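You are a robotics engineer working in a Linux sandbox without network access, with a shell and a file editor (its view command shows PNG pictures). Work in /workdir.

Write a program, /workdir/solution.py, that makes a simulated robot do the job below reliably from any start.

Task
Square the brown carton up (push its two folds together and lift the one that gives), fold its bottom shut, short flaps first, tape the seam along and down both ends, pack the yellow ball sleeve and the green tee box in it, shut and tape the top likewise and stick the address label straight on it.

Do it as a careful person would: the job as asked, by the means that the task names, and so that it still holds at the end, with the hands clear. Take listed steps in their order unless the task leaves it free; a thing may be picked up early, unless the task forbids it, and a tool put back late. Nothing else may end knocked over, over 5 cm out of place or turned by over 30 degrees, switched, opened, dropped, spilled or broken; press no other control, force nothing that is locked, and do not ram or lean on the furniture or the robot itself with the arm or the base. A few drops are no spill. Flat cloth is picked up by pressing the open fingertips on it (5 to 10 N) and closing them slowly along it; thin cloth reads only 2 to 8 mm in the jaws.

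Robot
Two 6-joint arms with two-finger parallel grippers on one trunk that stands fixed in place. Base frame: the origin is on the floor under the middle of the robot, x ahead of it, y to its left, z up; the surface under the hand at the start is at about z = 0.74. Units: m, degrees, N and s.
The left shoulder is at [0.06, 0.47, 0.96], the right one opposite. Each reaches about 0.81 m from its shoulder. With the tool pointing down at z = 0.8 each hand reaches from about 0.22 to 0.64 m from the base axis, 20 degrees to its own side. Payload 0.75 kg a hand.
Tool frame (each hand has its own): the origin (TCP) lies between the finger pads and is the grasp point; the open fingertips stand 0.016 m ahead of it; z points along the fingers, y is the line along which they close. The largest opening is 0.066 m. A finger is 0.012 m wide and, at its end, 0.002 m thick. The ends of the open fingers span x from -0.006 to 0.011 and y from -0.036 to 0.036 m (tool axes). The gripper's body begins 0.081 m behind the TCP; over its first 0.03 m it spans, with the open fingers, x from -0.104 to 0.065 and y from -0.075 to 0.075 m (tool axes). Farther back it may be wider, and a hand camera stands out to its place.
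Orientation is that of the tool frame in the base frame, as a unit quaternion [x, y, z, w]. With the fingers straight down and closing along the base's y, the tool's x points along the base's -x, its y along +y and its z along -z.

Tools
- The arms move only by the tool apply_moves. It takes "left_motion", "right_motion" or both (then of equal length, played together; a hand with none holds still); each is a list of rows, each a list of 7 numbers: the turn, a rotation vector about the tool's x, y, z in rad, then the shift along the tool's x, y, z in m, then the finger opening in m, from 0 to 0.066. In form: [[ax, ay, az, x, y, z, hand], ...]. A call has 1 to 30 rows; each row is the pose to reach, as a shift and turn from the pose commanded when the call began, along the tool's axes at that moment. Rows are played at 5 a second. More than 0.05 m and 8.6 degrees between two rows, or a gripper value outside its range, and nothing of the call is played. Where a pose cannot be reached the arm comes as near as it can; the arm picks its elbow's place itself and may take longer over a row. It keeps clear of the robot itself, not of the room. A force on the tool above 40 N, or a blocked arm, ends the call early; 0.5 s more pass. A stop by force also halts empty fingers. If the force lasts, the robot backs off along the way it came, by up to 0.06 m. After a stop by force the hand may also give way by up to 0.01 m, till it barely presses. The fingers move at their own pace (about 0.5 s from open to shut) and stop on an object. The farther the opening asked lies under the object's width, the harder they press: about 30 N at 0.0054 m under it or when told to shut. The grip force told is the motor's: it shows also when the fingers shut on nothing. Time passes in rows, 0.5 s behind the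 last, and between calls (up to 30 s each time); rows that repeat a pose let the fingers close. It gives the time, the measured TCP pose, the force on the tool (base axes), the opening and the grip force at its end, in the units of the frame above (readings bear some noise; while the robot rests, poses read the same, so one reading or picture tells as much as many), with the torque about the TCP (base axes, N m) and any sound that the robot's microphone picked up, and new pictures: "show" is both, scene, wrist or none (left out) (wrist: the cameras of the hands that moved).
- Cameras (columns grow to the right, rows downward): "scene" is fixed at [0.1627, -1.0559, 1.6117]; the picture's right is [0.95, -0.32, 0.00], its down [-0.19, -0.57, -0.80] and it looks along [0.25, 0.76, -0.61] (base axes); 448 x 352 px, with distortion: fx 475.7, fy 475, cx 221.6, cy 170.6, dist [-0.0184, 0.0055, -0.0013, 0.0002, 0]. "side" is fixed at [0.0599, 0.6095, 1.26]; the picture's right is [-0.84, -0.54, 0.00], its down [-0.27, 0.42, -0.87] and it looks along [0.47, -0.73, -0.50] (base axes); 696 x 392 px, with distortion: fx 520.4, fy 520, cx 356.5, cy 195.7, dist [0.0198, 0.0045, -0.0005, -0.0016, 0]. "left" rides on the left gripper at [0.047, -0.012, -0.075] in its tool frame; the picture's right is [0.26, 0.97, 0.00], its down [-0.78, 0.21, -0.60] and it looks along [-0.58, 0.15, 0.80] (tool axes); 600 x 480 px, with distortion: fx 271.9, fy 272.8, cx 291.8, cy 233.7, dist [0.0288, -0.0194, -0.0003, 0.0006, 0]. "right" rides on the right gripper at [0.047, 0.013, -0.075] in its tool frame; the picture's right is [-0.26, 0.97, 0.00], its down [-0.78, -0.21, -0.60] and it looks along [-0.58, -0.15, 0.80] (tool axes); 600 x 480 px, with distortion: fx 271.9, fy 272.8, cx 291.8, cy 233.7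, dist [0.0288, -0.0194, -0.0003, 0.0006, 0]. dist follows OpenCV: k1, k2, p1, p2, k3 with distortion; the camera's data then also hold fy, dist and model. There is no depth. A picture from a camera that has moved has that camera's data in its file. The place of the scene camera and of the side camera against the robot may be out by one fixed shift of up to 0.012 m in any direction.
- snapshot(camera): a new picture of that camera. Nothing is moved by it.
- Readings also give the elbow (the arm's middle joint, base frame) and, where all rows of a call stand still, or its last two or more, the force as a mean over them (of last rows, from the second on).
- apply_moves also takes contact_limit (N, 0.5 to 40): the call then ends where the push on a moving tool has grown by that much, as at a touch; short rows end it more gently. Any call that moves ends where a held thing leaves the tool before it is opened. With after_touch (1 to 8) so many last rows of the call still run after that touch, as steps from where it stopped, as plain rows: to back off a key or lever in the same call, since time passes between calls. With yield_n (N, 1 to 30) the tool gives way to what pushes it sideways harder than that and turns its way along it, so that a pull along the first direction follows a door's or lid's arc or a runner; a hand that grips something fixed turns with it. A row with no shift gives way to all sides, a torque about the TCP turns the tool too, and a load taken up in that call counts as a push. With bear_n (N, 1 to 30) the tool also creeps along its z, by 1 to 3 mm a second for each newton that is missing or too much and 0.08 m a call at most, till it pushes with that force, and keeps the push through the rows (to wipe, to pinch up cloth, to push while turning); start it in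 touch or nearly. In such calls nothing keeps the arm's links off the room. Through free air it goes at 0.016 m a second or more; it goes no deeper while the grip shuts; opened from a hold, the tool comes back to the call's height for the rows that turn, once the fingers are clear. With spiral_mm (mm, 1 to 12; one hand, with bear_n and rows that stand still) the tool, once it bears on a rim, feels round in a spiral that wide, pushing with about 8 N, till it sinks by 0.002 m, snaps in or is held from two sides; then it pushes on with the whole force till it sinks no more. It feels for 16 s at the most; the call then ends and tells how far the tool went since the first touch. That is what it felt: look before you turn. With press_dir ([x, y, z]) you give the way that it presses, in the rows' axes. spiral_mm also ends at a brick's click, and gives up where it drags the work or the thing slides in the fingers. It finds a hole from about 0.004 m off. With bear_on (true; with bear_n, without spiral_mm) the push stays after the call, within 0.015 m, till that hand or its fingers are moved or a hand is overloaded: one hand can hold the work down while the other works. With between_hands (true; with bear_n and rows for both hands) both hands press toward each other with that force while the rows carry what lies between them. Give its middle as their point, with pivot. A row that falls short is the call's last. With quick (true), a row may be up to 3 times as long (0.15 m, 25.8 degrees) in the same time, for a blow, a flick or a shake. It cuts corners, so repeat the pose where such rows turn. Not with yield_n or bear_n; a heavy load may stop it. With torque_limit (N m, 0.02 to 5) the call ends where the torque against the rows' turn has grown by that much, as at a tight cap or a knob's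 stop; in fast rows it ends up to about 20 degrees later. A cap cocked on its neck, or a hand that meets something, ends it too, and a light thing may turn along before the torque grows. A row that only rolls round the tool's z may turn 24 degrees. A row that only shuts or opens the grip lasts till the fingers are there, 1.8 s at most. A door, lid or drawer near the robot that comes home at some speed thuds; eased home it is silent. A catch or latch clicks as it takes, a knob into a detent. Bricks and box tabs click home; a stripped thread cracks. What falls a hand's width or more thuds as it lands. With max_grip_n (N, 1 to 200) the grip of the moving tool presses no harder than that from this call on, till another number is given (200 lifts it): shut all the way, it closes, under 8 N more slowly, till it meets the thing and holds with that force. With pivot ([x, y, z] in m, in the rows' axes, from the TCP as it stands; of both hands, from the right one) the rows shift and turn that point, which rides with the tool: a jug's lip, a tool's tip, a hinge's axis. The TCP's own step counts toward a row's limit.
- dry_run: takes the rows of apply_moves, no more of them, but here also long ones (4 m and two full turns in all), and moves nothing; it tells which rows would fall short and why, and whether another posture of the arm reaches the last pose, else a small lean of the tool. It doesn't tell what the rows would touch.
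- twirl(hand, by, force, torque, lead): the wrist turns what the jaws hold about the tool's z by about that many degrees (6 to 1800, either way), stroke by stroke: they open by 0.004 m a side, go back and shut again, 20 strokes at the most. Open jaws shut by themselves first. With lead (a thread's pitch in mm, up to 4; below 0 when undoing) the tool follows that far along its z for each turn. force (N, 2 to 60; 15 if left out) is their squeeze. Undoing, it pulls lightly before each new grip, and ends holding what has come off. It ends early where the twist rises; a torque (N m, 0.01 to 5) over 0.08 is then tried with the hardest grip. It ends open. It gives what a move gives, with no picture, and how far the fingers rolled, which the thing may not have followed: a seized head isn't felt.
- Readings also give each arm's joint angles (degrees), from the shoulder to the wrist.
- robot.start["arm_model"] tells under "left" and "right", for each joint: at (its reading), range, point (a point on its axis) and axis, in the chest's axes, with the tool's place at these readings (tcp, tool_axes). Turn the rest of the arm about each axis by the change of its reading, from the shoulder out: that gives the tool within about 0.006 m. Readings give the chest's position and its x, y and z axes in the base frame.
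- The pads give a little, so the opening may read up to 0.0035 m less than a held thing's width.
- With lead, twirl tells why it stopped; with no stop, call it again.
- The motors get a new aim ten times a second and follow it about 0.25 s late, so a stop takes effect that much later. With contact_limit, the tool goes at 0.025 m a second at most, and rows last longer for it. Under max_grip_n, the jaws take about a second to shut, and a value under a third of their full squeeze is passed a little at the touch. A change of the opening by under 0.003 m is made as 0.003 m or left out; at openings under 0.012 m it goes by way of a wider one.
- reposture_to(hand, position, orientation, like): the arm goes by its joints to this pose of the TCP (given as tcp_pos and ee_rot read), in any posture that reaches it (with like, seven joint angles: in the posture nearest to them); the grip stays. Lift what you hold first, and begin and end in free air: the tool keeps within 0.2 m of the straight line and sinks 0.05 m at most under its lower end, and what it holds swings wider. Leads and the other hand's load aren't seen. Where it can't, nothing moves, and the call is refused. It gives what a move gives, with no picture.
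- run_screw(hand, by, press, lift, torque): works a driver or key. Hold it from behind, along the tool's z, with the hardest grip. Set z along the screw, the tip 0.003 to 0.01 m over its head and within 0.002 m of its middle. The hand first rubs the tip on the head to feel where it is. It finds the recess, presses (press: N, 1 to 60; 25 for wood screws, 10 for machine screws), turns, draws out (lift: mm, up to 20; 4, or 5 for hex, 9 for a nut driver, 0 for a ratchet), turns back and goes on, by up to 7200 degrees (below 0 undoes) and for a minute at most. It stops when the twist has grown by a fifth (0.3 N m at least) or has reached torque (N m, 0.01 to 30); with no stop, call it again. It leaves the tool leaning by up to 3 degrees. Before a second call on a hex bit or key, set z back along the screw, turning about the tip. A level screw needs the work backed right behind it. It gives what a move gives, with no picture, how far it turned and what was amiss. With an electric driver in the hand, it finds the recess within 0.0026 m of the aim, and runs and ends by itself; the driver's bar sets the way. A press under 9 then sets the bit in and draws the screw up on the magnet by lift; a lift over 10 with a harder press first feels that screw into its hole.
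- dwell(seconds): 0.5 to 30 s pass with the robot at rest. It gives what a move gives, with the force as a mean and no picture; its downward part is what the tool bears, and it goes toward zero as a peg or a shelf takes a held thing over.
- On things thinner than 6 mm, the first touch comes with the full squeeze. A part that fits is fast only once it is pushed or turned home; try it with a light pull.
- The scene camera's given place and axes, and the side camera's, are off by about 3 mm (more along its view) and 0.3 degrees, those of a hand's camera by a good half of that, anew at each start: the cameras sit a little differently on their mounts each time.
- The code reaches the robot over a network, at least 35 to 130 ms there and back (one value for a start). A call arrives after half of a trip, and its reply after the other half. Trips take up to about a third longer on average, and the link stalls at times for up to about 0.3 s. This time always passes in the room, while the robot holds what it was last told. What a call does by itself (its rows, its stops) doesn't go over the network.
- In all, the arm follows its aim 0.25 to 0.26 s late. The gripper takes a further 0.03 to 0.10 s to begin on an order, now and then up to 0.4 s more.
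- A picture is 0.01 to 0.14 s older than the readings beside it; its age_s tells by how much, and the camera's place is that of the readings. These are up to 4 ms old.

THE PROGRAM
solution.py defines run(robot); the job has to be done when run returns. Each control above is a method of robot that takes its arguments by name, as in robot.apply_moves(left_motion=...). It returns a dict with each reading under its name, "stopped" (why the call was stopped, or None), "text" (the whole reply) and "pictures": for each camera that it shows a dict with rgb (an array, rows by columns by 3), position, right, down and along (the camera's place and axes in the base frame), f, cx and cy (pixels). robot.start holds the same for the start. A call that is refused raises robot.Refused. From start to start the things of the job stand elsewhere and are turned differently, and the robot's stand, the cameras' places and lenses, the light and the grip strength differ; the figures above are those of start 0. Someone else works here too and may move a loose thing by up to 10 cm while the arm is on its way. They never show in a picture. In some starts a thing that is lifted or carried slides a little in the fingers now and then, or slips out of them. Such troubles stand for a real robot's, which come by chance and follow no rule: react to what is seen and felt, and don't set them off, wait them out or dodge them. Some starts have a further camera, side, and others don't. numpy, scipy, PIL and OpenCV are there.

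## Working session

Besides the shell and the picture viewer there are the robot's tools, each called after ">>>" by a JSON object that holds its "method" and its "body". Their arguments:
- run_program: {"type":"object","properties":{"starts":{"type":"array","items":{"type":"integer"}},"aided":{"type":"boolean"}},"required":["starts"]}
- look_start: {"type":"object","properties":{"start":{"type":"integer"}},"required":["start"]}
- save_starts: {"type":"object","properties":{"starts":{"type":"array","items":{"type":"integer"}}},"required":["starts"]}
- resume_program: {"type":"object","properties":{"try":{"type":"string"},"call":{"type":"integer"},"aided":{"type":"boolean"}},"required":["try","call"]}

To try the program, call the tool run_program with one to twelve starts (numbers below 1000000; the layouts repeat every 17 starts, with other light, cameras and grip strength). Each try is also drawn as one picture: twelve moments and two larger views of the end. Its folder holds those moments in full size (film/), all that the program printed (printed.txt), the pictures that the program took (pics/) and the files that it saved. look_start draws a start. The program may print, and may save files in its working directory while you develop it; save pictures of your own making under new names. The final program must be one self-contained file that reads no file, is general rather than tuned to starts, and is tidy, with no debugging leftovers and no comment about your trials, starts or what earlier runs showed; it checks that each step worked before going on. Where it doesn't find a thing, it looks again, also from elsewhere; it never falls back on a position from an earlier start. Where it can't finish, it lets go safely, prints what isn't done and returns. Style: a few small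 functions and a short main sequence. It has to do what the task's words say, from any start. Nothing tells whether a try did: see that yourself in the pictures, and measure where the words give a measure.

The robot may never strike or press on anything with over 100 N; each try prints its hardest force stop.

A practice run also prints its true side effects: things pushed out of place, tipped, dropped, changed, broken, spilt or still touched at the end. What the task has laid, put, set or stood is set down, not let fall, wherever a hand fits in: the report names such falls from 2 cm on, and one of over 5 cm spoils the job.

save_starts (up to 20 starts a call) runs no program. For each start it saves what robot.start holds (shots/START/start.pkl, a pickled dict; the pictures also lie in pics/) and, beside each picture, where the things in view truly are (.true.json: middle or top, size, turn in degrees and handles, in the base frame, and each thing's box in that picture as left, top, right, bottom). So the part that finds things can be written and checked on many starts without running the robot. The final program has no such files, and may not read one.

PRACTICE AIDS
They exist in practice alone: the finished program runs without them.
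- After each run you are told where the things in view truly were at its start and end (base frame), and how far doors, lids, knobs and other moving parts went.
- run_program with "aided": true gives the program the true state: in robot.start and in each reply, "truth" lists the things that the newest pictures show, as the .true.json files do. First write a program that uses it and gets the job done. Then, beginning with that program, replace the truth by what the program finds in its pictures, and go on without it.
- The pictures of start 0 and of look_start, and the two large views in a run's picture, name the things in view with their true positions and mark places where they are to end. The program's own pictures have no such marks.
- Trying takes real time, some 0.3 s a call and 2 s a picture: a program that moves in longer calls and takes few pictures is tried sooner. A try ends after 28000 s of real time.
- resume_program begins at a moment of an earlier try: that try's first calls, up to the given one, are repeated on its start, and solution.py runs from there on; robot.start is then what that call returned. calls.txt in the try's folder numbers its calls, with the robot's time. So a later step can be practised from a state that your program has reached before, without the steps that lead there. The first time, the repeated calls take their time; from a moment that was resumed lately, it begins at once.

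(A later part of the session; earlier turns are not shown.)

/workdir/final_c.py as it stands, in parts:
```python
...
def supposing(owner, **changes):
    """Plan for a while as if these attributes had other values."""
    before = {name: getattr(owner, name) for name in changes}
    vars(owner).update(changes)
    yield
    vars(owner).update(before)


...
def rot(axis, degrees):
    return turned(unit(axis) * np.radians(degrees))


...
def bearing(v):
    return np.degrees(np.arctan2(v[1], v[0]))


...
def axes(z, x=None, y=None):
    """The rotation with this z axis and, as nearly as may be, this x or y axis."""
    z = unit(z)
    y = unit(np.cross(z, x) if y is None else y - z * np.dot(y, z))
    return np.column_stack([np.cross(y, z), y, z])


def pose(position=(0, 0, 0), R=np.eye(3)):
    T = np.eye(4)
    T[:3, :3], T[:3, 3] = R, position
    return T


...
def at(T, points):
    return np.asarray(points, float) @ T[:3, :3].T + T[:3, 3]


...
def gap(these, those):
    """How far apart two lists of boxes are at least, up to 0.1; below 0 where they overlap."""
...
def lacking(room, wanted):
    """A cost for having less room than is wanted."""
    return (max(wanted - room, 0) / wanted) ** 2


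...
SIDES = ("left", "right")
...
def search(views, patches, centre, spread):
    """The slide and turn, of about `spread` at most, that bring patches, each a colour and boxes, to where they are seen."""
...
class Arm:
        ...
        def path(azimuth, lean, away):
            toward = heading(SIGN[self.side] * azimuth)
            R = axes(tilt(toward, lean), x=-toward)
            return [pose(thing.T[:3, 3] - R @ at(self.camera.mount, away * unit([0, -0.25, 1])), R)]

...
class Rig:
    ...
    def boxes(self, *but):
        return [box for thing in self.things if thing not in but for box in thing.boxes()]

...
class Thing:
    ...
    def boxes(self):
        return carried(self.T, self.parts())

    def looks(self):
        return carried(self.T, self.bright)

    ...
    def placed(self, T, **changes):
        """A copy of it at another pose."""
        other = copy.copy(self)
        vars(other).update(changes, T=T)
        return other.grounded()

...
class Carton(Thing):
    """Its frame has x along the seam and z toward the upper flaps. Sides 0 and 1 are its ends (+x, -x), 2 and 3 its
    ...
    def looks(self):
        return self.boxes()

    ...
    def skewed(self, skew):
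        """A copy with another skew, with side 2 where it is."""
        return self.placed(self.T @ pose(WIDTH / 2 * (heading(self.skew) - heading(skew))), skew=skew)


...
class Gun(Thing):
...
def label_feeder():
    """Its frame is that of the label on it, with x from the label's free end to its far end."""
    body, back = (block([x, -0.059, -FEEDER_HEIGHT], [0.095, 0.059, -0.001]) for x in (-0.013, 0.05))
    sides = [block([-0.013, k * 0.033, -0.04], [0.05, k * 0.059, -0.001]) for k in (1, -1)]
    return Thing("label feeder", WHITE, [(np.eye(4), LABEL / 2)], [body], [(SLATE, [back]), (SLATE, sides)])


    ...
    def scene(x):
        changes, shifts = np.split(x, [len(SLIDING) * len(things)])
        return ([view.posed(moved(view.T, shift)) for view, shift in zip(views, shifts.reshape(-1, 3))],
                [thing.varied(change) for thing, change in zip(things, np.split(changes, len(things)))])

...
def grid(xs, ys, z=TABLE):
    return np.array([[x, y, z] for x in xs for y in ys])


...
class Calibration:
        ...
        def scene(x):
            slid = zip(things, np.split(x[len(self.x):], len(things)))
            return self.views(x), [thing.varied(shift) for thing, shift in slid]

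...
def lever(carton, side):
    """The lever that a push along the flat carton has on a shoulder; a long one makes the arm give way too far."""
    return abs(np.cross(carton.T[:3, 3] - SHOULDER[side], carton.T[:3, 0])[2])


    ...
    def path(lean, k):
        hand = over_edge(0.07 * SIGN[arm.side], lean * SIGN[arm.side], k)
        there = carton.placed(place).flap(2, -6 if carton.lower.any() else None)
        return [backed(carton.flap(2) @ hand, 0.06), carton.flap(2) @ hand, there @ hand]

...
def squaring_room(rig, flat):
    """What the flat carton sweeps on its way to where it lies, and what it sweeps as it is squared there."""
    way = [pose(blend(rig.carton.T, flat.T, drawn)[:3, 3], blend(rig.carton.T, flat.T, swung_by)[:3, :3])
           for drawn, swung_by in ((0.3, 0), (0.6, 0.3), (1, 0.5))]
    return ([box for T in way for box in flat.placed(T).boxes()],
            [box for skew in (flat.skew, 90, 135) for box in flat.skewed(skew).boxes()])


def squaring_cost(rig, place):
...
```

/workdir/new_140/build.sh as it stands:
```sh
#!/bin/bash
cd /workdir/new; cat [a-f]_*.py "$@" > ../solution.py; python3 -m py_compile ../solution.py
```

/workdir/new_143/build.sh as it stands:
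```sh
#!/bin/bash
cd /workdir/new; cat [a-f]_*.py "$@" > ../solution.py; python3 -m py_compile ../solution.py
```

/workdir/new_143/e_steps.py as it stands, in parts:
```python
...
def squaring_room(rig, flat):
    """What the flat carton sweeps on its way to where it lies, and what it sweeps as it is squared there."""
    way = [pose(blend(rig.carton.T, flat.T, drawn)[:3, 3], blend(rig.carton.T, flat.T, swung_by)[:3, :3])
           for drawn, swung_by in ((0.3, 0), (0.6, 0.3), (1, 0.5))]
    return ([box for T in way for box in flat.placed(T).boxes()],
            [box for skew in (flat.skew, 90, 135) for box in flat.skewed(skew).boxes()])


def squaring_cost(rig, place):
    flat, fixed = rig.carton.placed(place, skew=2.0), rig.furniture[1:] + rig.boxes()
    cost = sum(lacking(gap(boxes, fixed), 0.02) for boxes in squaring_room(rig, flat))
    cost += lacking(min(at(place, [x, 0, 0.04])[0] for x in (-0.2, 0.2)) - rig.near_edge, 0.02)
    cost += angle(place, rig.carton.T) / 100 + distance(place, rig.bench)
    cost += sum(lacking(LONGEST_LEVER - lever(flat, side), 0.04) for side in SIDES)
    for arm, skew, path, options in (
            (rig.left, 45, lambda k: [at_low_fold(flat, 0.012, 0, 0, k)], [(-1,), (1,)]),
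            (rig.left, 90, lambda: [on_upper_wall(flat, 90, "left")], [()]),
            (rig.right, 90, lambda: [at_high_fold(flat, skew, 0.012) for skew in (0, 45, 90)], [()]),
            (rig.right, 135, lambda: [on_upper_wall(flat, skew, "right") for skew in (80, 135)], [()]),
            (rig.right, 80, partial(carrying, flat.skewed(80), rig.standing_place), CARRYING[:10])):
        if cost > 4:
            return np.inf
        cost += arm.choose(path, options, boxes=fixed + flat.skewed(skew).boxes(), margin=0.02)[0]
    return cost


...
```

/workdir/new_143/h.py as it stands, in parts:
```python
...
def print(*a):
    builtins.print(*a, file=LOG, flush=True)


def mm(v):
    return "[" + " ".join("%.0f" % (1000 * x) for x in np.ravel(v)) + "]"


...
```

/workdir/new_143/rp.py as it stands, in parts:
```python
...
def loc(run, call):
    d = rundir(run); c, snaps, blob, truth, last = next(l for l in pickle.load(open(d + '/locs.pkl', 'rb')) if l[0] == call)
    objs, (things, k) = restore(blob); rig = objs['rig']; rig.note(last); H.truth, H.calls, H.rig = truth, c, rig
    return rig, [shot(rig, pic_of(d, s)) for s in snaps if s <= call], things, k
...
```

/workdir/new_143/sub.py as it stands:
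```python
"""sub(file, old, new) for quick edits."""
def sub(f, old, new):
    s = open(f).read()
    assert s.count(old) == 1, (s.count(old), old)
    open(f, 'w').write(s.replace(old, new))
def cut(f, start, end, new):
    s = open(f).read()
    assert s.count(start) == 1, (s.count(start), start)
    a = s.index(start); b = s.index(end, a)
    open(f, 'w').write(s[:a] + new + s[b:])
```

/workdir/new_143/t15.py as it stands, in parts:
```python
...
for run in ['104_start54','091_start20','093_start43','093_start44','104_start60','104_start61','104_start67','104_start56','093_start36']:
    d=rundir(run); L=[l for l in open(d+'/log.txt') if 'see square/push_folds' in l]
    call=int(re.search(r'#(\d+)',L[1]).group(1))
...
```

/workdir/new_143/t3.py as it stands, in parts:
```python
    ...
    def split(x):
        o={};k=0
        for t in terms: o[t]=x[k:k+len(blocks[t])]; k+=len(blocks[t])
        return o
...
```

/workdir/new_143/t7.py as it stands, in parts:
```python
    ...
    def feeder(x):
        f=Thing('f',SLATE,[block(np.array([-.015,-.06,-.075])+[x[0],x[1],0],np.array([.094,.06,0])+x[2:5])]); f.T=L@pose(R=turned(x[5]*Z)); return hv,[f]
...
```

```bash
cd /workdir; sed -n '/^# -* the label/,/^def label_carton/p' new/e_steps.py | head -150; grep -n "^# ---" new/e_steps.py; sed -n 1060,1150p runs/143_start175/calls.txt | awk '{printf "%s:%s:%s ",$1,$2,substr($4,1,3)}'; ls runs/143_start175/pics | sort -n | tail -110 | tr '\n' ' '
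```

```text
# ---------------------------------------------------------------- the label

PINCHED = (0.015 - LABEL[0] / 2) * X


def on_label(sway, k):
    """The tool's pose in the label's frame, with the jaws over the label's free end."""
    R = rot(Y, 15) @ rot(Z, -sway)
    return tool(PINCHED + 0.018 * np.sin(np.radians(sway)) * Y, R @ X, y=k * R @ Z)


def label_place(carton, arm):
    """On the near long flap, with the label's free end toward the hand that lays it."""
    return carton.T @ pose([0, 0.039, TOP], rot(Z, 90 - 90 * SIGN[arm.side]))


def peeling(feeder, *grip):
    T, way = feeder.T @ on_label(*grip), ([-0.003, 0, 0.015], [-0.023, 0, 0.045], [-0.05, 0, 0.1])
    return [backed(T, 0.05), T, *[moved(T, feeder.T[:3, :3] @ by) for by in way]]


def laying(place, grip, height, ahead=0.0):
    """The tool's pose while it lowers the label to a place, far end first."""
    return place @ pose(PINCHED + [ahead, 0, height], rot(Y, 8)) @ pose(-PINCHED) @ on_label(*grip)


def plan_label(rig, carton, feeder):
    """The hand and the grip that best serve to peel and to lay the label, and where the carton is out of their way."""
    def to_peel(arm, grip, *things):
        with supposing(rig, things=[feeder, rig.gun, *things]):
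            return arm.choose(partial(peeling, feeder), [grip], feeder, rig.furniture + rig.boxes(), margin=0.02)[0]

    def to_lay(arm, grip):
        path = [laying(label_place(carton, arm), grip, height) for height in (0.09, 0.005)]
        return arm.choose(lambda: path, work=carton, boxes=rig.furniture + rig.boxes())[0]

    def labour(arm, grip, aside):
        cost = to_peel(arm, grip, carton.placed(aside)) + to_lay(arm, grip)
        if distance(aside, carton.T) > 0.01:
            cost += 0.3 * arm.other.choose(partial(dragging, carton, aside), touches(0), carton, rig.furniture)[0]
        return cost + distance(aside, carton.T) + lacking(gap(carton.placed(aside).boxes(), rig.boxes(carton)), 0.03)

    plans = []
    for arm in rig.arms:
        grips = product(-SIGN[arm.side] * np.arange(-10, 21, 10), (1, -1))
        grip = min(grips, key=lambda grip: to_peel(arm, grip) + to_lay(arm, grip))
        plans += [(arm, grip, moved(carton.T, SIGN[arm.side] * y * Y)) for y in np.arange(0, 0.34, 0.02)]
    return min(plans, key=lambda plan: labour(*plan))


def peel(rig, feeder, arm, grip):
    """Take the label by its free end and peel it off; it then droops from the jaws."""
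    arm.begin(partial(peeling, feeder), [grip], feeder, 0.024)
    _, taken, *peeled = peeling(feeder, *grip)
    arm.grasp(taken, 200, -1, 0.003)
    arm.take(Label("label", WHITE, feeder.bright).placed(feeder.T, floor=None))
    arm.in_hand = arm.in_hand @ pose(PINCHED, rot(Y, 19)) @ pose(-PINCHED)
    arm.move(*peeled, step=0.005)
    return arm.held


def lay(rig, carton, arm, grip):
    """Lower the label on to its place, allowing for how it is seen to hang in the jaws."""
    label = arm.held
    if not label:
        raise Failed("the label is lost")
    arm.begin(lambda: [laying(label_place(carton, arm), grip, height) for height in (0.09, 0.005)], work=carton)
    arm.move(laying(label_place(carton, arm), grip, 0.045))
    with suppress(Failed):
        rig.locate(label, carton, reach=(0.025, 0.025, 0.2))
    place = label_place(carton, arm)
    off = inv(place) @ label.T
    aimed = place @ inv(pose(off[:3, 3] * [1, 1, 0], rot(Z, bearing(off[:, 0]))))
    arm.move(laying(aimed, grip, 0.045), laying(aimed, grip, 0.025, 0.004), laying(aimed, grip, 0.005), step=0.005)
    arm.leave(place, place[2, 3])


def press_on(rig, label, arm):
    """Hold the label's far half down while the other hand lets go, and press it on from end to end."""
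    other, along = arm.other, label.T[:3, 0]

    def pad(x, lean, k):
        return label.T @ tool(np.array([x, 0, 0.003]), tilt(-X, lean), y=k * Y)

    option = arm.begin(lambda *option: from_above(pad(0.03, *option), pad(0, *option)), product((25, 35), (1, -1)), rig.carton,
                       0.028, look=False)
    offset = arm.press(-6 * Z, pad(0.03, *option))
    with suppress(Failed):
        other.move(*[moved(other.aim, 0.004 * Z)] * 2, grip=0.008)
    other.move(moved(other.aim, -0.03 * along), step=0.004, grip=0.008)
    other.shift(0.05 * (Z - along))
    other.watch(rig.carton)
    for x in np.linspace(0.04, -0.04, 7):
        arm.push = np.zeros(3)
        arm.move(moved(arm.aim, 0.006 * Z), moved(pad(x, *option), offset + 0.006 * Z))
        arm.push = -8 * Z
        arm.move(*[moved(pad(x, *option), offset)] * 2)
    arm.lift_off()
    arm.watch(rig.carton)


def label_carton(rig, carton):
3:# ---------------------------------------------------------------- setting down, and trying again
133:# ---------------------------------------------------------------- squaring the carton
288:# ---------------------------------------------------------------- folding the flaps
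466:# ---------------------------------------------------------------- taping
776:# ---------------------------------------------------------------- the goods
877:# ---------------------------------------------------------------- the label
992:# ---------------------------------------------------------------- where to work
1060:1396.6:rep 1061:1397.7:dwe 1062:1397.8:sna 1063:1397.8:sna 1064:1397.9:sna 1065:1398.0:sna 1066:1399.1:dwe 1067:1399.1:sna 1068:1399.2:sna 1069:1399.3:sna 1070:1399.4:sna 1071:1401.4:app 1072:1405.9:rep 1073:1407.2:app 1074:1408.7:rep 1075:1410.2:rep 1076:1411.2:dwe 1077:1411.3:sna 1078:1411.3:sna 1079:1411.4:sna 1080:1411.5:sna 1081:1413.1:app 1082:1416.5:app 1083:1417.4:app 1084:1418.6:app 1085:1420.8:app 1086:1421.8:dwe 1087:1421.9:sna 1088:1422.0:sna 1089:1422.0:sna 1090:1422.1:sna 1091:1424.6:rep 1092:1426.1:rep 1093:1427.2:app 1094:1429.8:rep 1095:1431.5:rep 1096:1433.2:rep 1097:1434.5:rep 1098:1435.7:rep 1099:1436.8:dwe 1100:1436.8:sna 1101:1436.9:sna 1102:1437.0:sna 1103:1439.0:app 1104:1440.5:app 1105:1441.5:app 1106:1442.9:app 1107:1444.4:rep 1108:1446.4:rep 1109:1448.3:rep 1110:1450.3:rep 1111:1452.4:rep 1112:1453.5:dwe 1113:1453.5:sna 1114:1453.6:sna 1115:1453.7:sna 1116:1454.0:sna 1117:1456.4:rep 1118:1457.8:rep 1119:1459.3:rep 1120:1460.8:rep 1121:1461.9:dwe 1122:1462.0:sna 1123:1462.0:sna 1124:1462.1:sna 1125:1462.2:sna 1126:1464.6:rep 1127:1466.0:rep 1128:1467.5:rep 1129:1469.0:rep 1130:1470.1:dwe 1131:1470.1:sna 1132:1470.2:sna 1133:1470.3:sna 1134:1470.4:sna 1135:1473.3:rep 1136:1474.9:rep 1137:1476.5:rep 1138:1477.5:dwe 1139:1477.6:sna 1140:1477.7:sna 1141:1477.7:sna 1142:1477.8:sna 1143:1480.8:rep 1144:1482.2:rep 1145:1483.4:rep 1146:1484.8:rep 1147:1485.9:dwe 1148:1486.0:sna 1149:1486.0:sna 1150:1486.1:sna 1123_right.json 1123_right.png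 1124_left.json 1124_left.png 1125_side.json 1125_side.png 1135_scene.json 1135_scene.png 1136_right.json 1136_right.png 1137_left.json 1137_left.png 1148_scene.json 1148_scene.png 1149_right.json 1149_right.png 1150_left.json 1150_left.png 1151_side.json 1151_side.png 1157_scene.json 1157_scene.png 1158_right.json 1158_right.png 1159_left.json 1159_left.png 1160_side.json 1160_side.png 1166_scene.json 1166_scene.png 1167_right.json 1167_right.png 1168_left.json 1168_left.png 1169_side.json 1169_side.png 1174_scene.json 1174_scene.png 1175_right.json 1175_right.png 1176_left.json 1176_left.png 1177_side.json 1177_side.png 1183_scene.json 1183_scene.png 1184_right.json 1184_right.png 1185_left.json 1185_left.png 1186_side.json 1186_side.png 1193_scene.json 1193_scene.png 1194_right.json 1194_right.png 1195_left.json 1195_left.png 1196_side.json 1196_side.png 1200_scene.json 1200_scene.png 1201_right.json 1201_right.png 1202_left.json 1202_left.png 1203_side.json 1203_side.png 1208_scene.json 1208_scene.png 1209_right.json 1209_right.png 1210_left.json 1210_left.png 1214_scene.json 1214_scene.png 1215_right.json 1215_right.png 1216_left.json 1216_left.png 1217_side.json 1217_side.png 1227_scene.json 1227_scene.png 1228_right.json 1228_right.png 1229_left.json 1229_left.png 1230_side.json 1230_side.png 1234_scene.json 1234_scene.png 1235_right.json 1235_right.png 1236_left.json 1236_left.png 1237_side.json 1237_side.png 1241_right.json 1241_right.png 1242_left.json 1242_left.png 1243_side.json 1243_side.png 1247_right.json 1247_right.png 1248_left.json 1248_left.png 1249_side.json 1249_side.png 
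```

View /workdir/runs/143_start175/film.png

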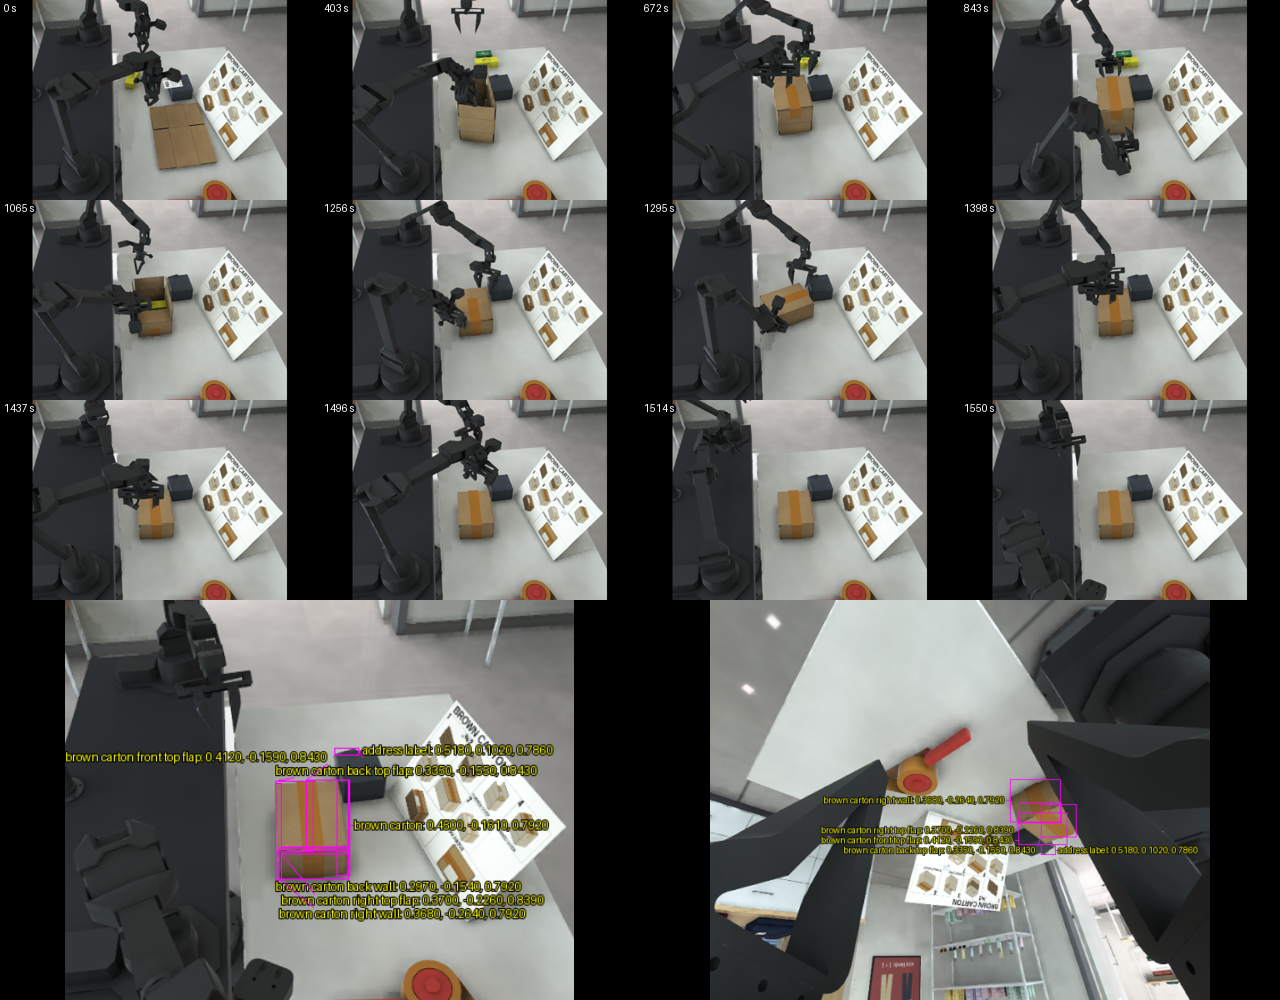

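```bash
cd /workdir; awk '$2>400{print; exit}' runs/143_start175/calls.txt; python3 - <<'E'
from PIL import Image, ImageDraw
import glob
key=lambda p:int(p.split('/')[-1].split('_')[0])
fs=[f for f in sorted(glob.glob('runs/143_start175/pics/*scene.png'),key=key) if 150<key(f)<400]
print(len(fs))
W,H=260,240
out=Image.new('RGB',(W*6,H*4))
for i,f in enumerate(fs[:24]):
    im=Image.open(f).convert('RGB').crop((110,40,340,252)).resize((W,H)); ImageDraw.Draw(im).text((5,5),f.split('/')[-1],fill=(255,255,0))
    out.paste(im,(i%6*W,i//6*H))
out.save('v/a.png')
E
sed -n '/^def carrying/,/^# ---/p' new/e_steps.py
```

```text
308 400.9 s reposture_to
19
def carrying(carton, place, pitch, lean, k):
    """The path of the hand that takes the lying carton by its topmost flap and sets it down at a place."""
    goal, hold = carton.placed(place).T, carton.crease(3) @ over_edge(0, lean, k)
    taken, halfway = swung(hold, rot(X, pitch)), blend(carton.T, goal, 0.4)
    halfway[2, 3] = TABLE + 0.19
    down = moved(goal, 0.001 * Z) @ (hold if goal[2, 2] > 0.9 else taken)
    way = [carton.T @ taken, halfway @ hold, moved(goal, 0.045 * Z) @ hold, down]
    return [backed(way[0], 0.06), *way, backed(down, 0.06)]


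CARRYING = list(product((22, 35), (-10, -20, -35, -50, -65), (1, -1)))


def carry(rig, carton, place):
    arm, path = rig.right, partial(carrying, carton, place)
    rig.left.watch(carton.placed(rig.bench), 100)
    _, taken, *rest, _ = path(*arm.begin(path, CARRYING, carton, 0.04, margin=0.02,
                                         dislike=lambda pitch, lean, k: pitch / 30 + abs(lean + 20) / 100))
    arm.grasp(taken, 22, 0.001, 0.02)
    arm.take(carton)
    arm.move(*rest, step=0.012)
    arm.leave(place)
    arm.let_go(0.05)


def awkward(rig, carton):
    """Whether the half open carton is much harder to square where it lies than at its place."""
    with supposing(rig, things=[thing for thing in rig.things if thing is not carton]):
        return squaring_cost(rig, carton.skewed(2.0).T) > squaring_cost(rig, rig.squaring_place) + 1.5


def square(rig, carton):
    carton.spread = SLIDING if carton.skew < 10 else RACKING
    if carton.skew < 10:
        slide(rig, carton, rig.squaring_place, rig.right)
    elif awkward(rig, carton):
        carry(rig, carton, carton.placed(moved(rig.squaring_place, 0.02 * X), skew=2.0).skewed(carton.skew).T)
    push_folds(rig, carton)
    overbend(rig, carton)
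    rig.locate(carton)
    if carton.skew < 65:
        raise Failed("the carton fell flat again")


def stand_up(rig, carton):
    if carton.T[2, 2] < 0.9:
        if carton.skew < 65:
            square(rig, carton)
        carry(rig, carton, rig.standing_place)
    carton.spread = FLAPPING


# ---------------------------------------------------------------- folding the flaps
```

View /workdir/v/a.png

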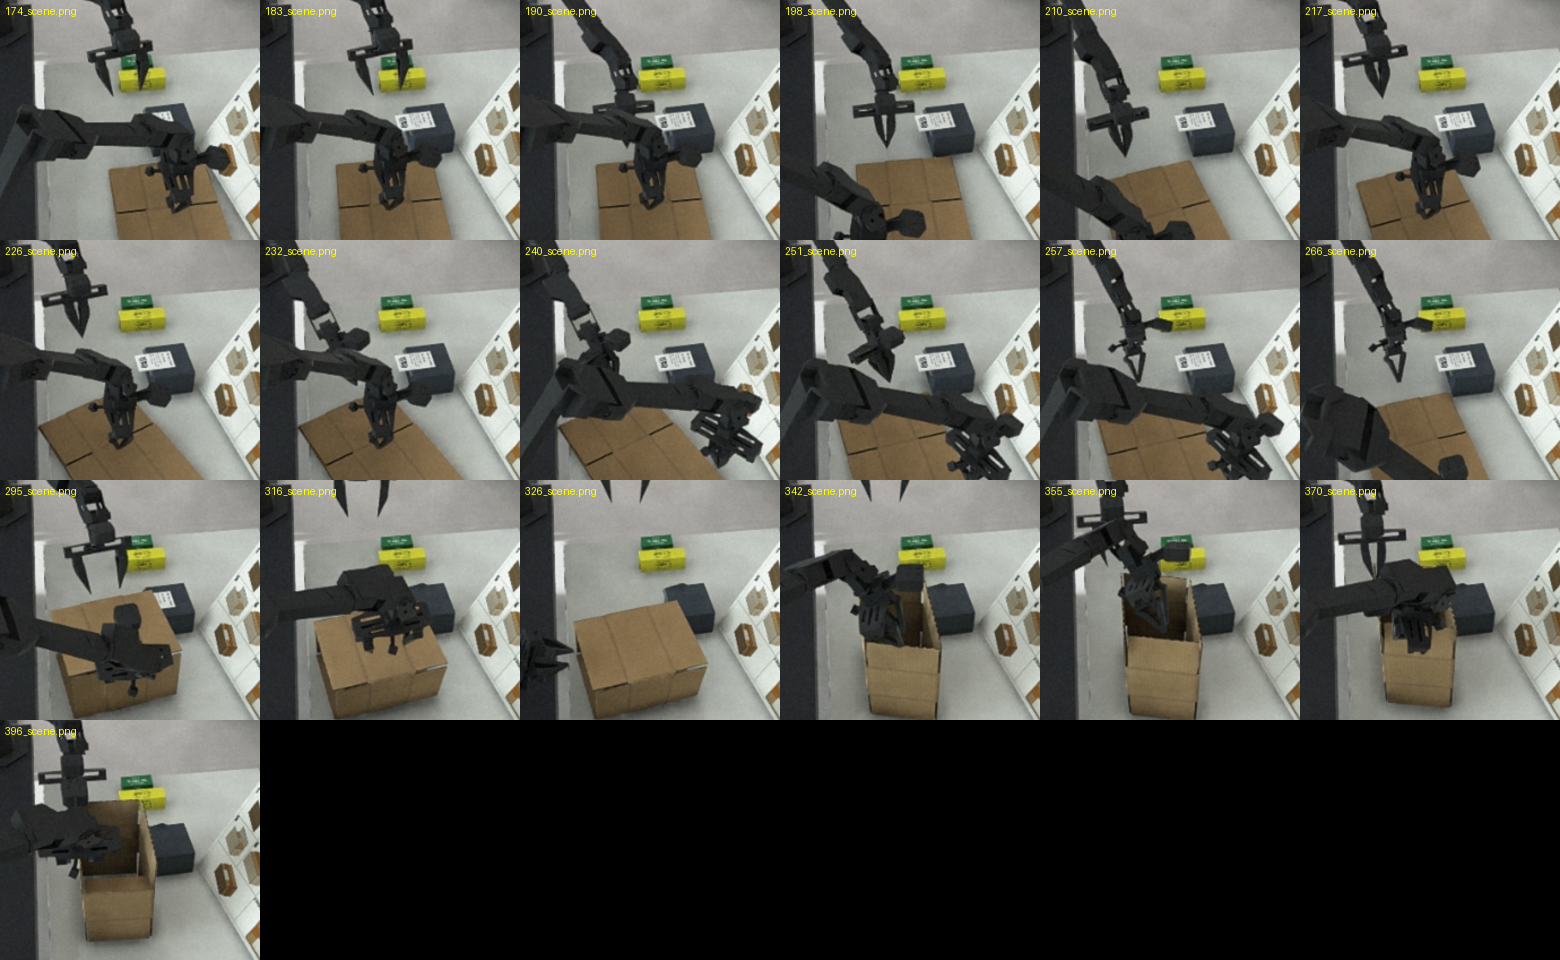

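```bash
cd /workdir; ./lg.sh 138_start141 | grep "push_folds\|overbend\|square/slide" | grep see | tail -6 | cut -c1-150; cat > /tmp/s1.py <<'E'
import sys,glob,re; sys.path.insert(0,'/workdir')
from final_c import *
for f in sorted(glob.glob('/workdir/runs/13[48]_start*/log.txt')):
    t=re.sub(r' +',' ',open(f).read())
    m=re.search(r'label feeder \[ ?(\d+) (-?\d+) (\d+)\] (-?\d+)',t)
    fe=label_feeder(); fe.T=pose(np.array(list(map(int,m.groups()[:3])))/1000,rot(Z,int(m.group(4))))
    out=[]
    for key in ('square/push_folds','square/overbend'):
        m=re.search(r'see '+key+r' carton.*\[ ?(\d+) (-?\d+)\] (-?\d+) sk (\d+)',t)
        x,y,a,sk=map(int,m.groups())
        c=Carton().placed(pose([x/1000,y/1000,0.8],rot(Z,a-90)@axes(-X,x=Y)),skew=float(sk))
        out.append((np.round(c.skewed(2.0).T[:2,3]*1000).tolist(),a,[int(1000*gap(c.skewed(s).boxes(),fe.boxes())) for s in (90,110,120,134)]))
    n=int(f.split('start')[1].split('/')[0]); print(n,n%17,*out)
E
python3 /tmp/s1.py | sort -k2,2n; sed -n '/^def gap/,/^def lacking/p' new/a_geom.py
```

```text
 #280 see square/slide 0.88 d=36 [367 -227] 93 sk 2 err [-5 -1 0] 0 w2
 #304 see square/slide 0.9 d=31 [369 -232] 96 sk 2 err [-5 -1 0] 0 w2
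 #321 see square/slide 0.92 d=15 [365 -228] 94 sk 2 err [-5 0 0] -1 w2
 #343 see push_folds/strayed 0.94 d=1 [365 -229] 94 sk 2 err [-5 0 0] -1 w2
 #351 see square/push_folds 0.92 d=2 [365 -229] 94 sk 2 err [-5 -1 0] -1 w2
 #378 see square/overbend 0.87 d=8 [363 -159] 94 sk 90 err [-4 0 0] 0 w90
136 0 ([366.0, -124.0], 90, [0, 0, -10, 0]) ([369.0, -129.0], 92, [3, 3, -7, 3])
137 1 ([404.0, -120.0], 100, [28, 28, 28, 28]) ([405.0, -125.0], 100, [28, 28, 28, 28])
121 2 ([423.0, -94.0], 90, [100, 69, 58, 32]) ([422.0, -98.0], 91, [100, 69, 58, 34])
138 2 ([421.0, -93.0], 90, [100, 69, 58, 31]) ([424.0, -98.0], 91, [100, 69, 58, 34])
122 3 ([431.0, -99.0], 98, [41, 49, 50, 35]) ([436.0, -103.0], 99, [39, 47, 47, 35])
139 3 ([431.0, -104.0], 100, [48, 56, 56, 35]) ([435.0, -107.0], 101, [48, 54, 54, 35])
123 4 ([400.0, -93.0], 91, [23, 21, 32, 35]) ([400.0, -95.0], 91, [23, 21, 30, 35])
140 4 ([401.0, -94.0], 91, [23, 21, 32, 35]) ([400.0, -97.0], 91, [25, 22, 29, 35])
124 5 ([368.0, -231.0], 95, [-2, -2, -15, -13]) ([371.0, -233.0], 94, [-1, -5, -12, -16])
141 5 ([365.0, -229.0], 94, [-1, -2, -15, -13]) ([368.0, -234.0], 94, [0, -2, -11, -16])
125 6 ([367.0, -201.0], 87, [7, 9, 11, 13]) ([367.0, -204.0], 87, [6, 9, 10, 13])
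142 6 ([372.0, -203.0], 85, [4, -3, -2, 1]) ([372.0, -209.0], 85, [10, -4, -3, -1])
126 7 ([383.0, -171.0], 80, [100, 69, 53, 24]) ([382.0, -175.0], 80, [100, 69, 57, 27])
143 7 ([382.0, -94.0], 91, [30, 18, 11, 17]) ([382.0, -99.0], 91, [30, 22, 11, 16])
127 8 ([427.0, -97.0], 102, [61, 61, 57, 42]) ([429.0, -99.0], 102, [59, 59, 57, 40])
128 9 ([398.0, -110.0], 103, [2, 2, 2, 2]) ([397.0, -117.0], 102, [3, 3, 3, 3])
133 14 ([403.0, -94.0], 79, [24, 12, 15, 23]) ([404.0, -100.0], 80, [27, 13, 14, 26])
134 15 ([424.0, -123.0], 89, [35, 36, 37, 35]) ([423.0, -127.0], 89, [37, 38, 38, 35])
135 16 ([403.0, -91.0], 99, [31, 32, 32, 32]) ([404.0, -96.0], 100, [30, 31, 31, 32])
152 16 ([403.0, -93.0], 102, [30, 32, 33, 36]) ([403.0, -100.0], 103, [31, 33, 34, 37])
def gap(these, those):
    """How far apart two lists of boxes are at least, up to 0.1; below 0 where they overlap."""
    if not those:
        return 0.1
    (A, half_a), (B, half_b) = stacked(these), stacked(those)
    between = np.einsum("aij,abi->abj", A[:, :3, :3], B[None, :, :3, 3] - A[:, None, :3, 3])
    outside = np.linalg.norm(np.maximum(np.abs(between) - half_a[:, None], 0), axis=2)
    a, b = np.nonzero(outside - np.linalg.norm(half_b, axis=1) < 0.1)
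    R = np.einsum("nij,nik->nkj", A[a, :3, :3], B[b, :3, :3])
    ways = np.concatenate([np.broadcast_to(np.eye(3), R.shape), R, *[np.cross(e, R) for e in np.eye(3)]], 1)
    ways = ways / (np.linalg.norm(ways, axis=2, keepdims=True) + 1e-9)
    apart = (np.abs(ways @ between[a, b, :, None]) - np.abs(ways) @ half_a[a, :, None]
             - np.abs(ways @ R.transpose(0, 2, 1)) @ half_b[b, :, None])
    return np.where(np.abs(ways).max(2) > 0.5, apart[..., 0], -1).max(1).min(initial=0.1)


def lacking(room, wanted):
```

```bash
cd /workdir; cat new/rp.py | head -30; cat > /tmp/s2.py <<'E'
import sys
exec(open('/workdir/new/rp.py').read())
import re
for run in sys.argv[1:]:
    t=open(f'/workdir/runs/{run}/log.txt').read()
    call=int(re.search(r'#(\d+) see (slide/drag|square/push_folds)',t).group(1))
    rig, views, things, k = loc(run, call)
    print(run, 'edge', round(rig.near_edge,3), 'place', mm(rig.squaring_place[:3,3]), round(bearing(rig.squaring_place[:,0])), 'bench', mm(rig.bench[:3,3]), 'feeder', mm(rig.feeder.T[:3,3]))
    places = [pose(p, rot(Z, a) @ axes(-X, x=Y)) for a in range(-20, 41, 10)
              for p in grid(np.arange(0.32, 0.52, 0.02), np.arange(-0.32, -0.09, 0.025))]
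    with supposing(rig, things=[rig.feeder, rig.gun]):
        cs=sorted([(squaring_cost(rig,p),i) for i,p in enumerate(places)])
        for c,i in cs[:9]:
            p=places[i]; flat, fixed = rig.carton.placed(p, skew=2.0), rig.furniture[1:] + rig.boxes()
            print('  ', round(c,2), mm(p[:2,3]), round(bearing(p[:,0])), [int(1000*gap(b,fixed)) for b in squaring_room(rig,flat)], [int(1000*gap(flat.skewed(s).boxes(),rig.feeder.boxes())) for s in (2,90,110,120,128,135)],
                  'edge', int(1000*(min(at(p, [x, 0, 0.04])[0] for x in (-0.2, 0.2)) - rig.near_edge)), 'lever', [int(1000*lever(flat,s)) for s in SIDES])
E
(timeout 400 python3 /tmp/s2.py 138_start141 138_start142 > /tmp/o1 2>&1 &  timeout 400 python3 /tmp/s2.py 134_start136 134_start128 > /tmp/o2 2>&1; wait); cat /tmp/o1 /tmp/o2
```

```text
"""Replay helpers: loc(run, call) gives the rig before that locate and its views."""
import glob, pickle, os, json, builtins
os.makedirs('/tmp/rp', exist_ok=True); os.chdir('/tmp/rp')
for f in sorted(glob.glob('/workdir/new/[a-f]_*.py')) + ['/workdir/new/h.py']: exec(compile(open(f).read(), f, 'exec'))
print = builtins.print
def rundir(run): return glob.glob(f'/workdir/runs/{run}*')[0]
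def pic_of(d, call):
    """The picture that call number `call` returned."""
    calls = [l.split() for l in open(d + '/calls.txt')]; snaps = [int(c[0]) for c in calls if c[-1] == 'snapshot']
    fs = sorted([f for f in glob.glob(d + '/pics/*.png') if '/000_' not in f], key=lambda f: int(os.path.basename(f).split('_')[0]))
    return fs[snaps.index(call) - len(snaps)]
def loc(run, call):
    d = rundir(run); c, snaps, blob, truth, last = next(l for l in pickle.load(open(d + '/locs.pkl', 'rb')) if l[0] == call)
    objs, (things, k) = restore(blob); rig = objs['rig']; rig.note(last); H.truth, H.calls, H.rig = truth, c, rig
    return rig, [shot(rig, pic_of(d, s)) for s in snaps if s <= call], things, k
def shot(rig, f):
    cam = next(c for c in rig.cameras if f.endswith('_' + c.name + '.png'))
    if cam.arm:
        j = json.load(open(f[:-3] + 'json')); T = pose(j['position'], axes(j['along'], x=j['right'])) @ inv(cam.mount)
        q = min(cam.arm.nominal.solutions(T), key=lambda q: np.abs(q - cam.arm.q).sum(), default=cam.arm.q)
        if np.abs(q - cam.arm.q).max() > 0.1: rig.last = dict(rig.last, **{cam.name + '_joint angles': np.insert(np.degrees(q), 2, 0)})
    return rig.view(cam).develop({'rgb': cv2.imread(f)[..., ::-1].copy()})
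def draw(views, things, others=(), out='/workdir/v/a.png', scale=1.0, cols=2):
    ims = []
    for v in views:
        im = v.rgb.copy(); im[v.free == 0] //= 2
        for t in things:
            hiding = list(others) + [b for o in things if o is not t for b in o.boxes()]
            owner, local, px, out_ = outline(v, t, hiding)
            if len(owner):
138_start141 edge 0.2 place [360 -220 740] 100 bench [360 -140 740] feeder [485 17 815]
   2.62 [360 -220] 100 [3, 2] [17, 4, -6, -4, -2, 2] edge 85 lever [175, 338]
   3.13 [320 -245] 90 [3, -4] [29, 29, 19, 4, -3, -4] edge 80 lever [260, 260]
   3.17 [320 -270] 90 [3, 0] [47, 44, 33, 25, 11, 0] edge 80 lever [260, 260]
   3.2 [320 -220] 90 [3, -5] [28, 22, -3, -4, -5, -5] edge 80 lever [260, 260]
   3.26 [340 -120] 90 [-7, 3] [3, 3, 3, 3, 3, 3] edge 100 lever [280, 280]
   3.27 [320 -120] 90 [-7, 3] [23, 14, 23, 23, 23, 23] edge 80 lever [260, 260]
   3.29 [360 -245] 100 [12, 0] [21, 21, 2, -3, -1, 0] edge 85 lever [171, 334]
   3.34 [340 -195] 90 [-2, -2] [7, -2, -24, -17, -4, 7] edge 100 lever [280, 280]
   3.35 [320 -295] 90 [3, 3] [72, 69, 41, 33, 31, 16] edge 80 lever [260, 260]
138_start142 edge 0.246 place [360 -195 740] 90 bench [380 -100 740] feeder [557 -4 815]
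   1.01 [360 -195] 90 [13, 25] [49, 25, 29, 31, 33, 33] edge 74 lever [300, 300]
   1.03 [360 -220] 90 [13, 23] [49, 23, 25, 27, 29, 32] edge 74 lever [300, 300]
   1.06 [360 -245] 90 [13, 28] [49, 39, 23, 23, 26, 28] edge 74 lever [300, 300]
   1.19 [380 -195] 100 [12, 19] [50, 41, 49, 50, 46, 33] edge 59 lever [199, 362]
   1.3 [360 -270] 90 [13, 24] [49, 49, 35, 23, 23, 24] edge 74 lever [300, 300]
   1.3 [380 -245] 90 [29, 8] [29, 29, 9, 4, 6, 8] edge 94 lever [320, 320]
   1.39 [360 -170] 90 [5, 29] [49, 29, 33, 35, 37, 33] edge 74 lever [300, 300]
   1.5 [380 -220] 100 [13, 19] [54, 37, 45, 49, 46, 33] edge 59 lever [195, 358]
   1.66 [380 -220] 90 [5, 11] [29, 11, 5, 8, 10, 12] edge 94 lever [320, 320]
134_start136 edge 0.306 place [360 -120 740] 90 bench [400 -60 740] feeder [529 101 815]
   1.63 [360 -120] 90 [13, 5] [5, 5, 1, -4, 1, 5] edge 13 lever [300, 300]
   1.83 [380 -145] 100 [22, 18] [18, 18, 14, 11, 16, 18] edge 0 lever [208, 371]
   1.91 [360 -170] 90 [24, 2] [41, 40, 16, 9, 9, 2] edge 13 lever [300, 300]
   2.04 [380 -170] 100 [30, 15] [30, 30, 26, 22, 15, 15] edge 0 lever [204, 367]
   2.05 [400 -170] 100 [21, 0] [21, 21, 7, 7, 3, 0] edge 19 lever [223, 386]
   2.21 [380 -120] 100 [8, 14] [14, 14, 11, 14, 14, 14] edge 0 lever [212, 375]
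   2.29 [360 -145] 90 [24, -2] [19, 18, 9, 8, -3, -2] edge 13 lever [300, 300]
   2.6 [400 -145] 100 [2, 0] [0, 0, 0, -5, 0, 0] edge 19 lever [228, 391]
   2.74 [360 -95] 90 [0, 2] [5, 2, 0, 5, 5, 5] edge 13 lever [300, 300]
134_start128 edge 0.25 place [400 -95 740] 100 bench [360 -40 740] feeder [536 67 815]
   2.54 [400 -95] 100 [13, -2] [-2, -2, -2, -2, -2, -2] edge 75 lever [236, 399]
   2.75 [400 -95] 110 [5, 2] [7, 7, 7, 7, 7, 7] edge 44 lever [126, 447]
   2.97 [380 -95] 100 [-6, 12] [12, 12, 12, 12, 12, 12] edge 55 lever [217, 380]
   3.3 [380 -145] 90 [3, -2] [-2, -2, -13, -11, -6, -2] edge 90 lever [320, 320]
   3.32 [380 -120] 100 [-6, 17] [17, 17, 17, 17, 17, 17] edge 55 lever [212, 375]
   3.55 [400 -120] 110 [5, 2] [16, 16, 16, 16, 16, 16] edge 44 lever [117, 439]
   3.56 [400 -120] 100 [13, -2] [-2, -2, -2, -2, -2, -2] edge 75 lever [232, 395]
   3.99 [400 -145] 90 [14, -12] [-6, -12, -20, -29, -17, -11] edge 110 lever [340, 340]
   4.02 [380 -95] 90 [3, -8] [-2, -8, -2, -2, -2, -2] edge 90 lever [320, 320]
```

```bash
cd /workdir/new; cat > /tmp/e.py <<'E'
import sys; sys.path.insert(0,'/workdir/new')
from sub import *
sub('e_steps.py', '''    cost = sum(lacking(gap(boxes, fixed), 0.02) for boxes in squaring_room(rig, flat))
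''', '''    way, swept = squaring_room(rig, flat)
    cost = lacking(gap(way, fixed), 0.02) + lacking(gap(swept, fixed), 0.02) + 3 * lacking(gap(swept, rig.feeder.looks()), 0.025)
''')
sub('e_steps.py', "for skew in (flat.skew, 90, 135) for box", "for skew in (flat.skew, 90, 105, 120, 135) for box")
E
python3 /tmp/e.py; ./build.sh; cat > /tmp/s2.py <<'E'
import sys
exec(open('/workdir/new/rp.py').read())
import re
for run in sys.argv[1:]:
    t=open(f'/workdir/runs/{run}/log.txt').read()
    call=int(re.search(r'#(\d+) see (slide/drag|square/push_folds)',t).group(1))
    rig, views, things, k = loc(run, call)
    print(run, int(run[-3:])%17, 'edge', round(rig.near_edge,3), 'place', mm(rig.squaring_place[:2,3]), round(bearing(rig.squaring_place[:,0])), 'label gap', int(1000*gap(squaring_room(rig, rig.carton.placed(rig.squaring_place))[1], rig.feeder.looks())))
    places = [pose(p, rot(Z, a) @ axes(-X, x=Y)) for a in range(-20, 41, 10)
              for p in grid(np.arange(0.32, 0.52, 0.02), np.arange(-0.32, -0.09, 0.025))]
    with supposing(rig, things=[rig.feeder, rig.gun]):
        cs=sorted([(squaring_cost(rig,p),i) for i,p in enumerate(places)])
        for c,i in cs[:1 if np.allclose(places[cs[0][1]], rig.squaring_place) else 4]:
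            p=places[i]; flat, fixed = rig.carton.placed(p, skew=2.0), rig.furniture[1:] + rig.boxes()
            print('  ', round(c,2), mm(p[:2,3]), round(bearing(p[:,0])), [int(1000*gap(b,fixed)) for b in squaring_room(rig,flat)], int(1000*gap(squaring_room(rig,flat)[1], rig.feeder.looks())),
                  'edge', int(1000*(min(at(p, [x, 0, 0.04])[0] for x in (-0.2, 0.2)) - rig.near_edge)), 'lever', [int(1000*lever(flat,s)) for s in SIDES], flush=True)
E
(timeout 550 python3 /tmp/s2.py 138_start141 138_start142 138_start137 138_start143 138_start152 138_start140 > /tmp/o1 2>&1 &  timeout 550 python3 /tmp/s2.py 134_start136 134_start128 134_start133 134_start134 134_start122 134_start127 > /tmp/o2 2>&1; wait); cat /tmp/o1 /tmp/o2
```

```text
138_start141 5 edge 0.2 place [360 -220] 100 label gap -7
   3.35 [320 -95] 90 [-8, 3] 26 edge 80 lever [260, 260]
   3.42 [340 -95] 90 [-8, 2] 26 edge 100 lever [280, 280]
   3.68 [320 -295] 90 [3, 3] 16 edge 80 lever [260, 260]
   3.71 [360 -120] 100 [-7, 0] 30 edge 85 lever [192, 356]
138_start142 6 edge 0.246 place [360 -195] 90 label gap 25
   1.01 [360 -195] 90 [13, 25] 25 edge 74 lever [300, 300]
138_start137 1 edge 0.248 place [400 -120] 100 label gap 28
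   0.85 [400 -120] 100 [27, 28] 28 edge 77 lever [232, 395]
138_start143 7 edge 0.248 place [380 -95] 90 label gap 9
   1.1 [380 -170] 80 [17, 22] 33 edge 57 lever [426, 263]
   1.28 [380 -195] 80 [17, 15] 52 edge 57 lever [430, 267]
   1.3 [380 -95] 100 [28, 19] 43 edge 57 lever [217, 380]
   1.4 [360 -95] 90 [9, 29] 29 edge 72 lever [300, 300]
138_start152 16 edge 0.254 place [400 -95] 100 label gap 34
   0.85 [400 -95] 100 [29, 34] 34 edge 71 lever [236, 399]
138_start140 4 edge 0.258 place [400 -95] 90 label gap 18
   1.13 [400 -195] 90 [24, 31] 31 edge 102 lever [340, 340]
   1.17 [420 -95] 100 [20, 30] 30 edge 87 lever [256, 419]
   1.18 [400 -95] 100 [24, 36] 46 edge 67 lever [236, 399]
   1.19 [420 -120] 100 [25, 33] 33 edge 87 lever [252, 415]
134_start136 0 edge 0.306 place [360 -120] 90 label gap -4
   2.44 [380 -170] 100 [30, 15] 15 edge 0 lever [204, 367]
   2.88 [380 -145] 100 [22, 11] 11 edge 0 lever [208, 371]
   3.51 [340 -195] 90 [4, 23] 26 edge -6 lever [280, 280]
   3.52 [340 -220] 90 [4, 23] 33 edge -6 lever [280, 280]
134_start128 9 edge 0.25 place [400 -95] 100 label gap 10
   2.75 [400 -95] 110 [5, 2] 33 edge 44 lever [126, 447]
   2.97 [380 -95] 100 [-6, 12] 28 edge 55 lever [217, 380]
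   3.5 [380 -120] 100 [-6, 17] 18 edge 55 lever [212, 375]
   3.55 [400 -120] 110 [5, 2] 33 edge 44 lever [117, 439]
134_start133 14 edge 0.302 place [400 -95] 80 label gap 18
   0.91 [420 -95] 90 [35, 32] 32 edge 78 lever [360, 360]
   0.92 [420 -120] 90 [41, 32] 32 edge 78 lever [360, 360]
   0.92 [400 -95] 90 [46, 48] 48 edge 57 lever [340, 340]
   0.93 [420 -145] 90 [35, 32] 32 edge 78 lever [360, 360]
134_start134 15 edge 0.354 place [420 -120] 90 label gap 37
   2.58 [420 -120] 90 [3, 37] 37 edge 25 lever [360, 360]
134_start122 3 edge 0.3 place [420 -95] 100 label gap 40
   0.82 [420 -95] 100 [39, 40] 40 edge 45 lever [256, 419]
134_start127 8 edge 0.252 place [420 -95] 100 label gap 44
   0.88 [420 -95] 100 [55, 44] 44 edge 93 lever [256, 419]
```

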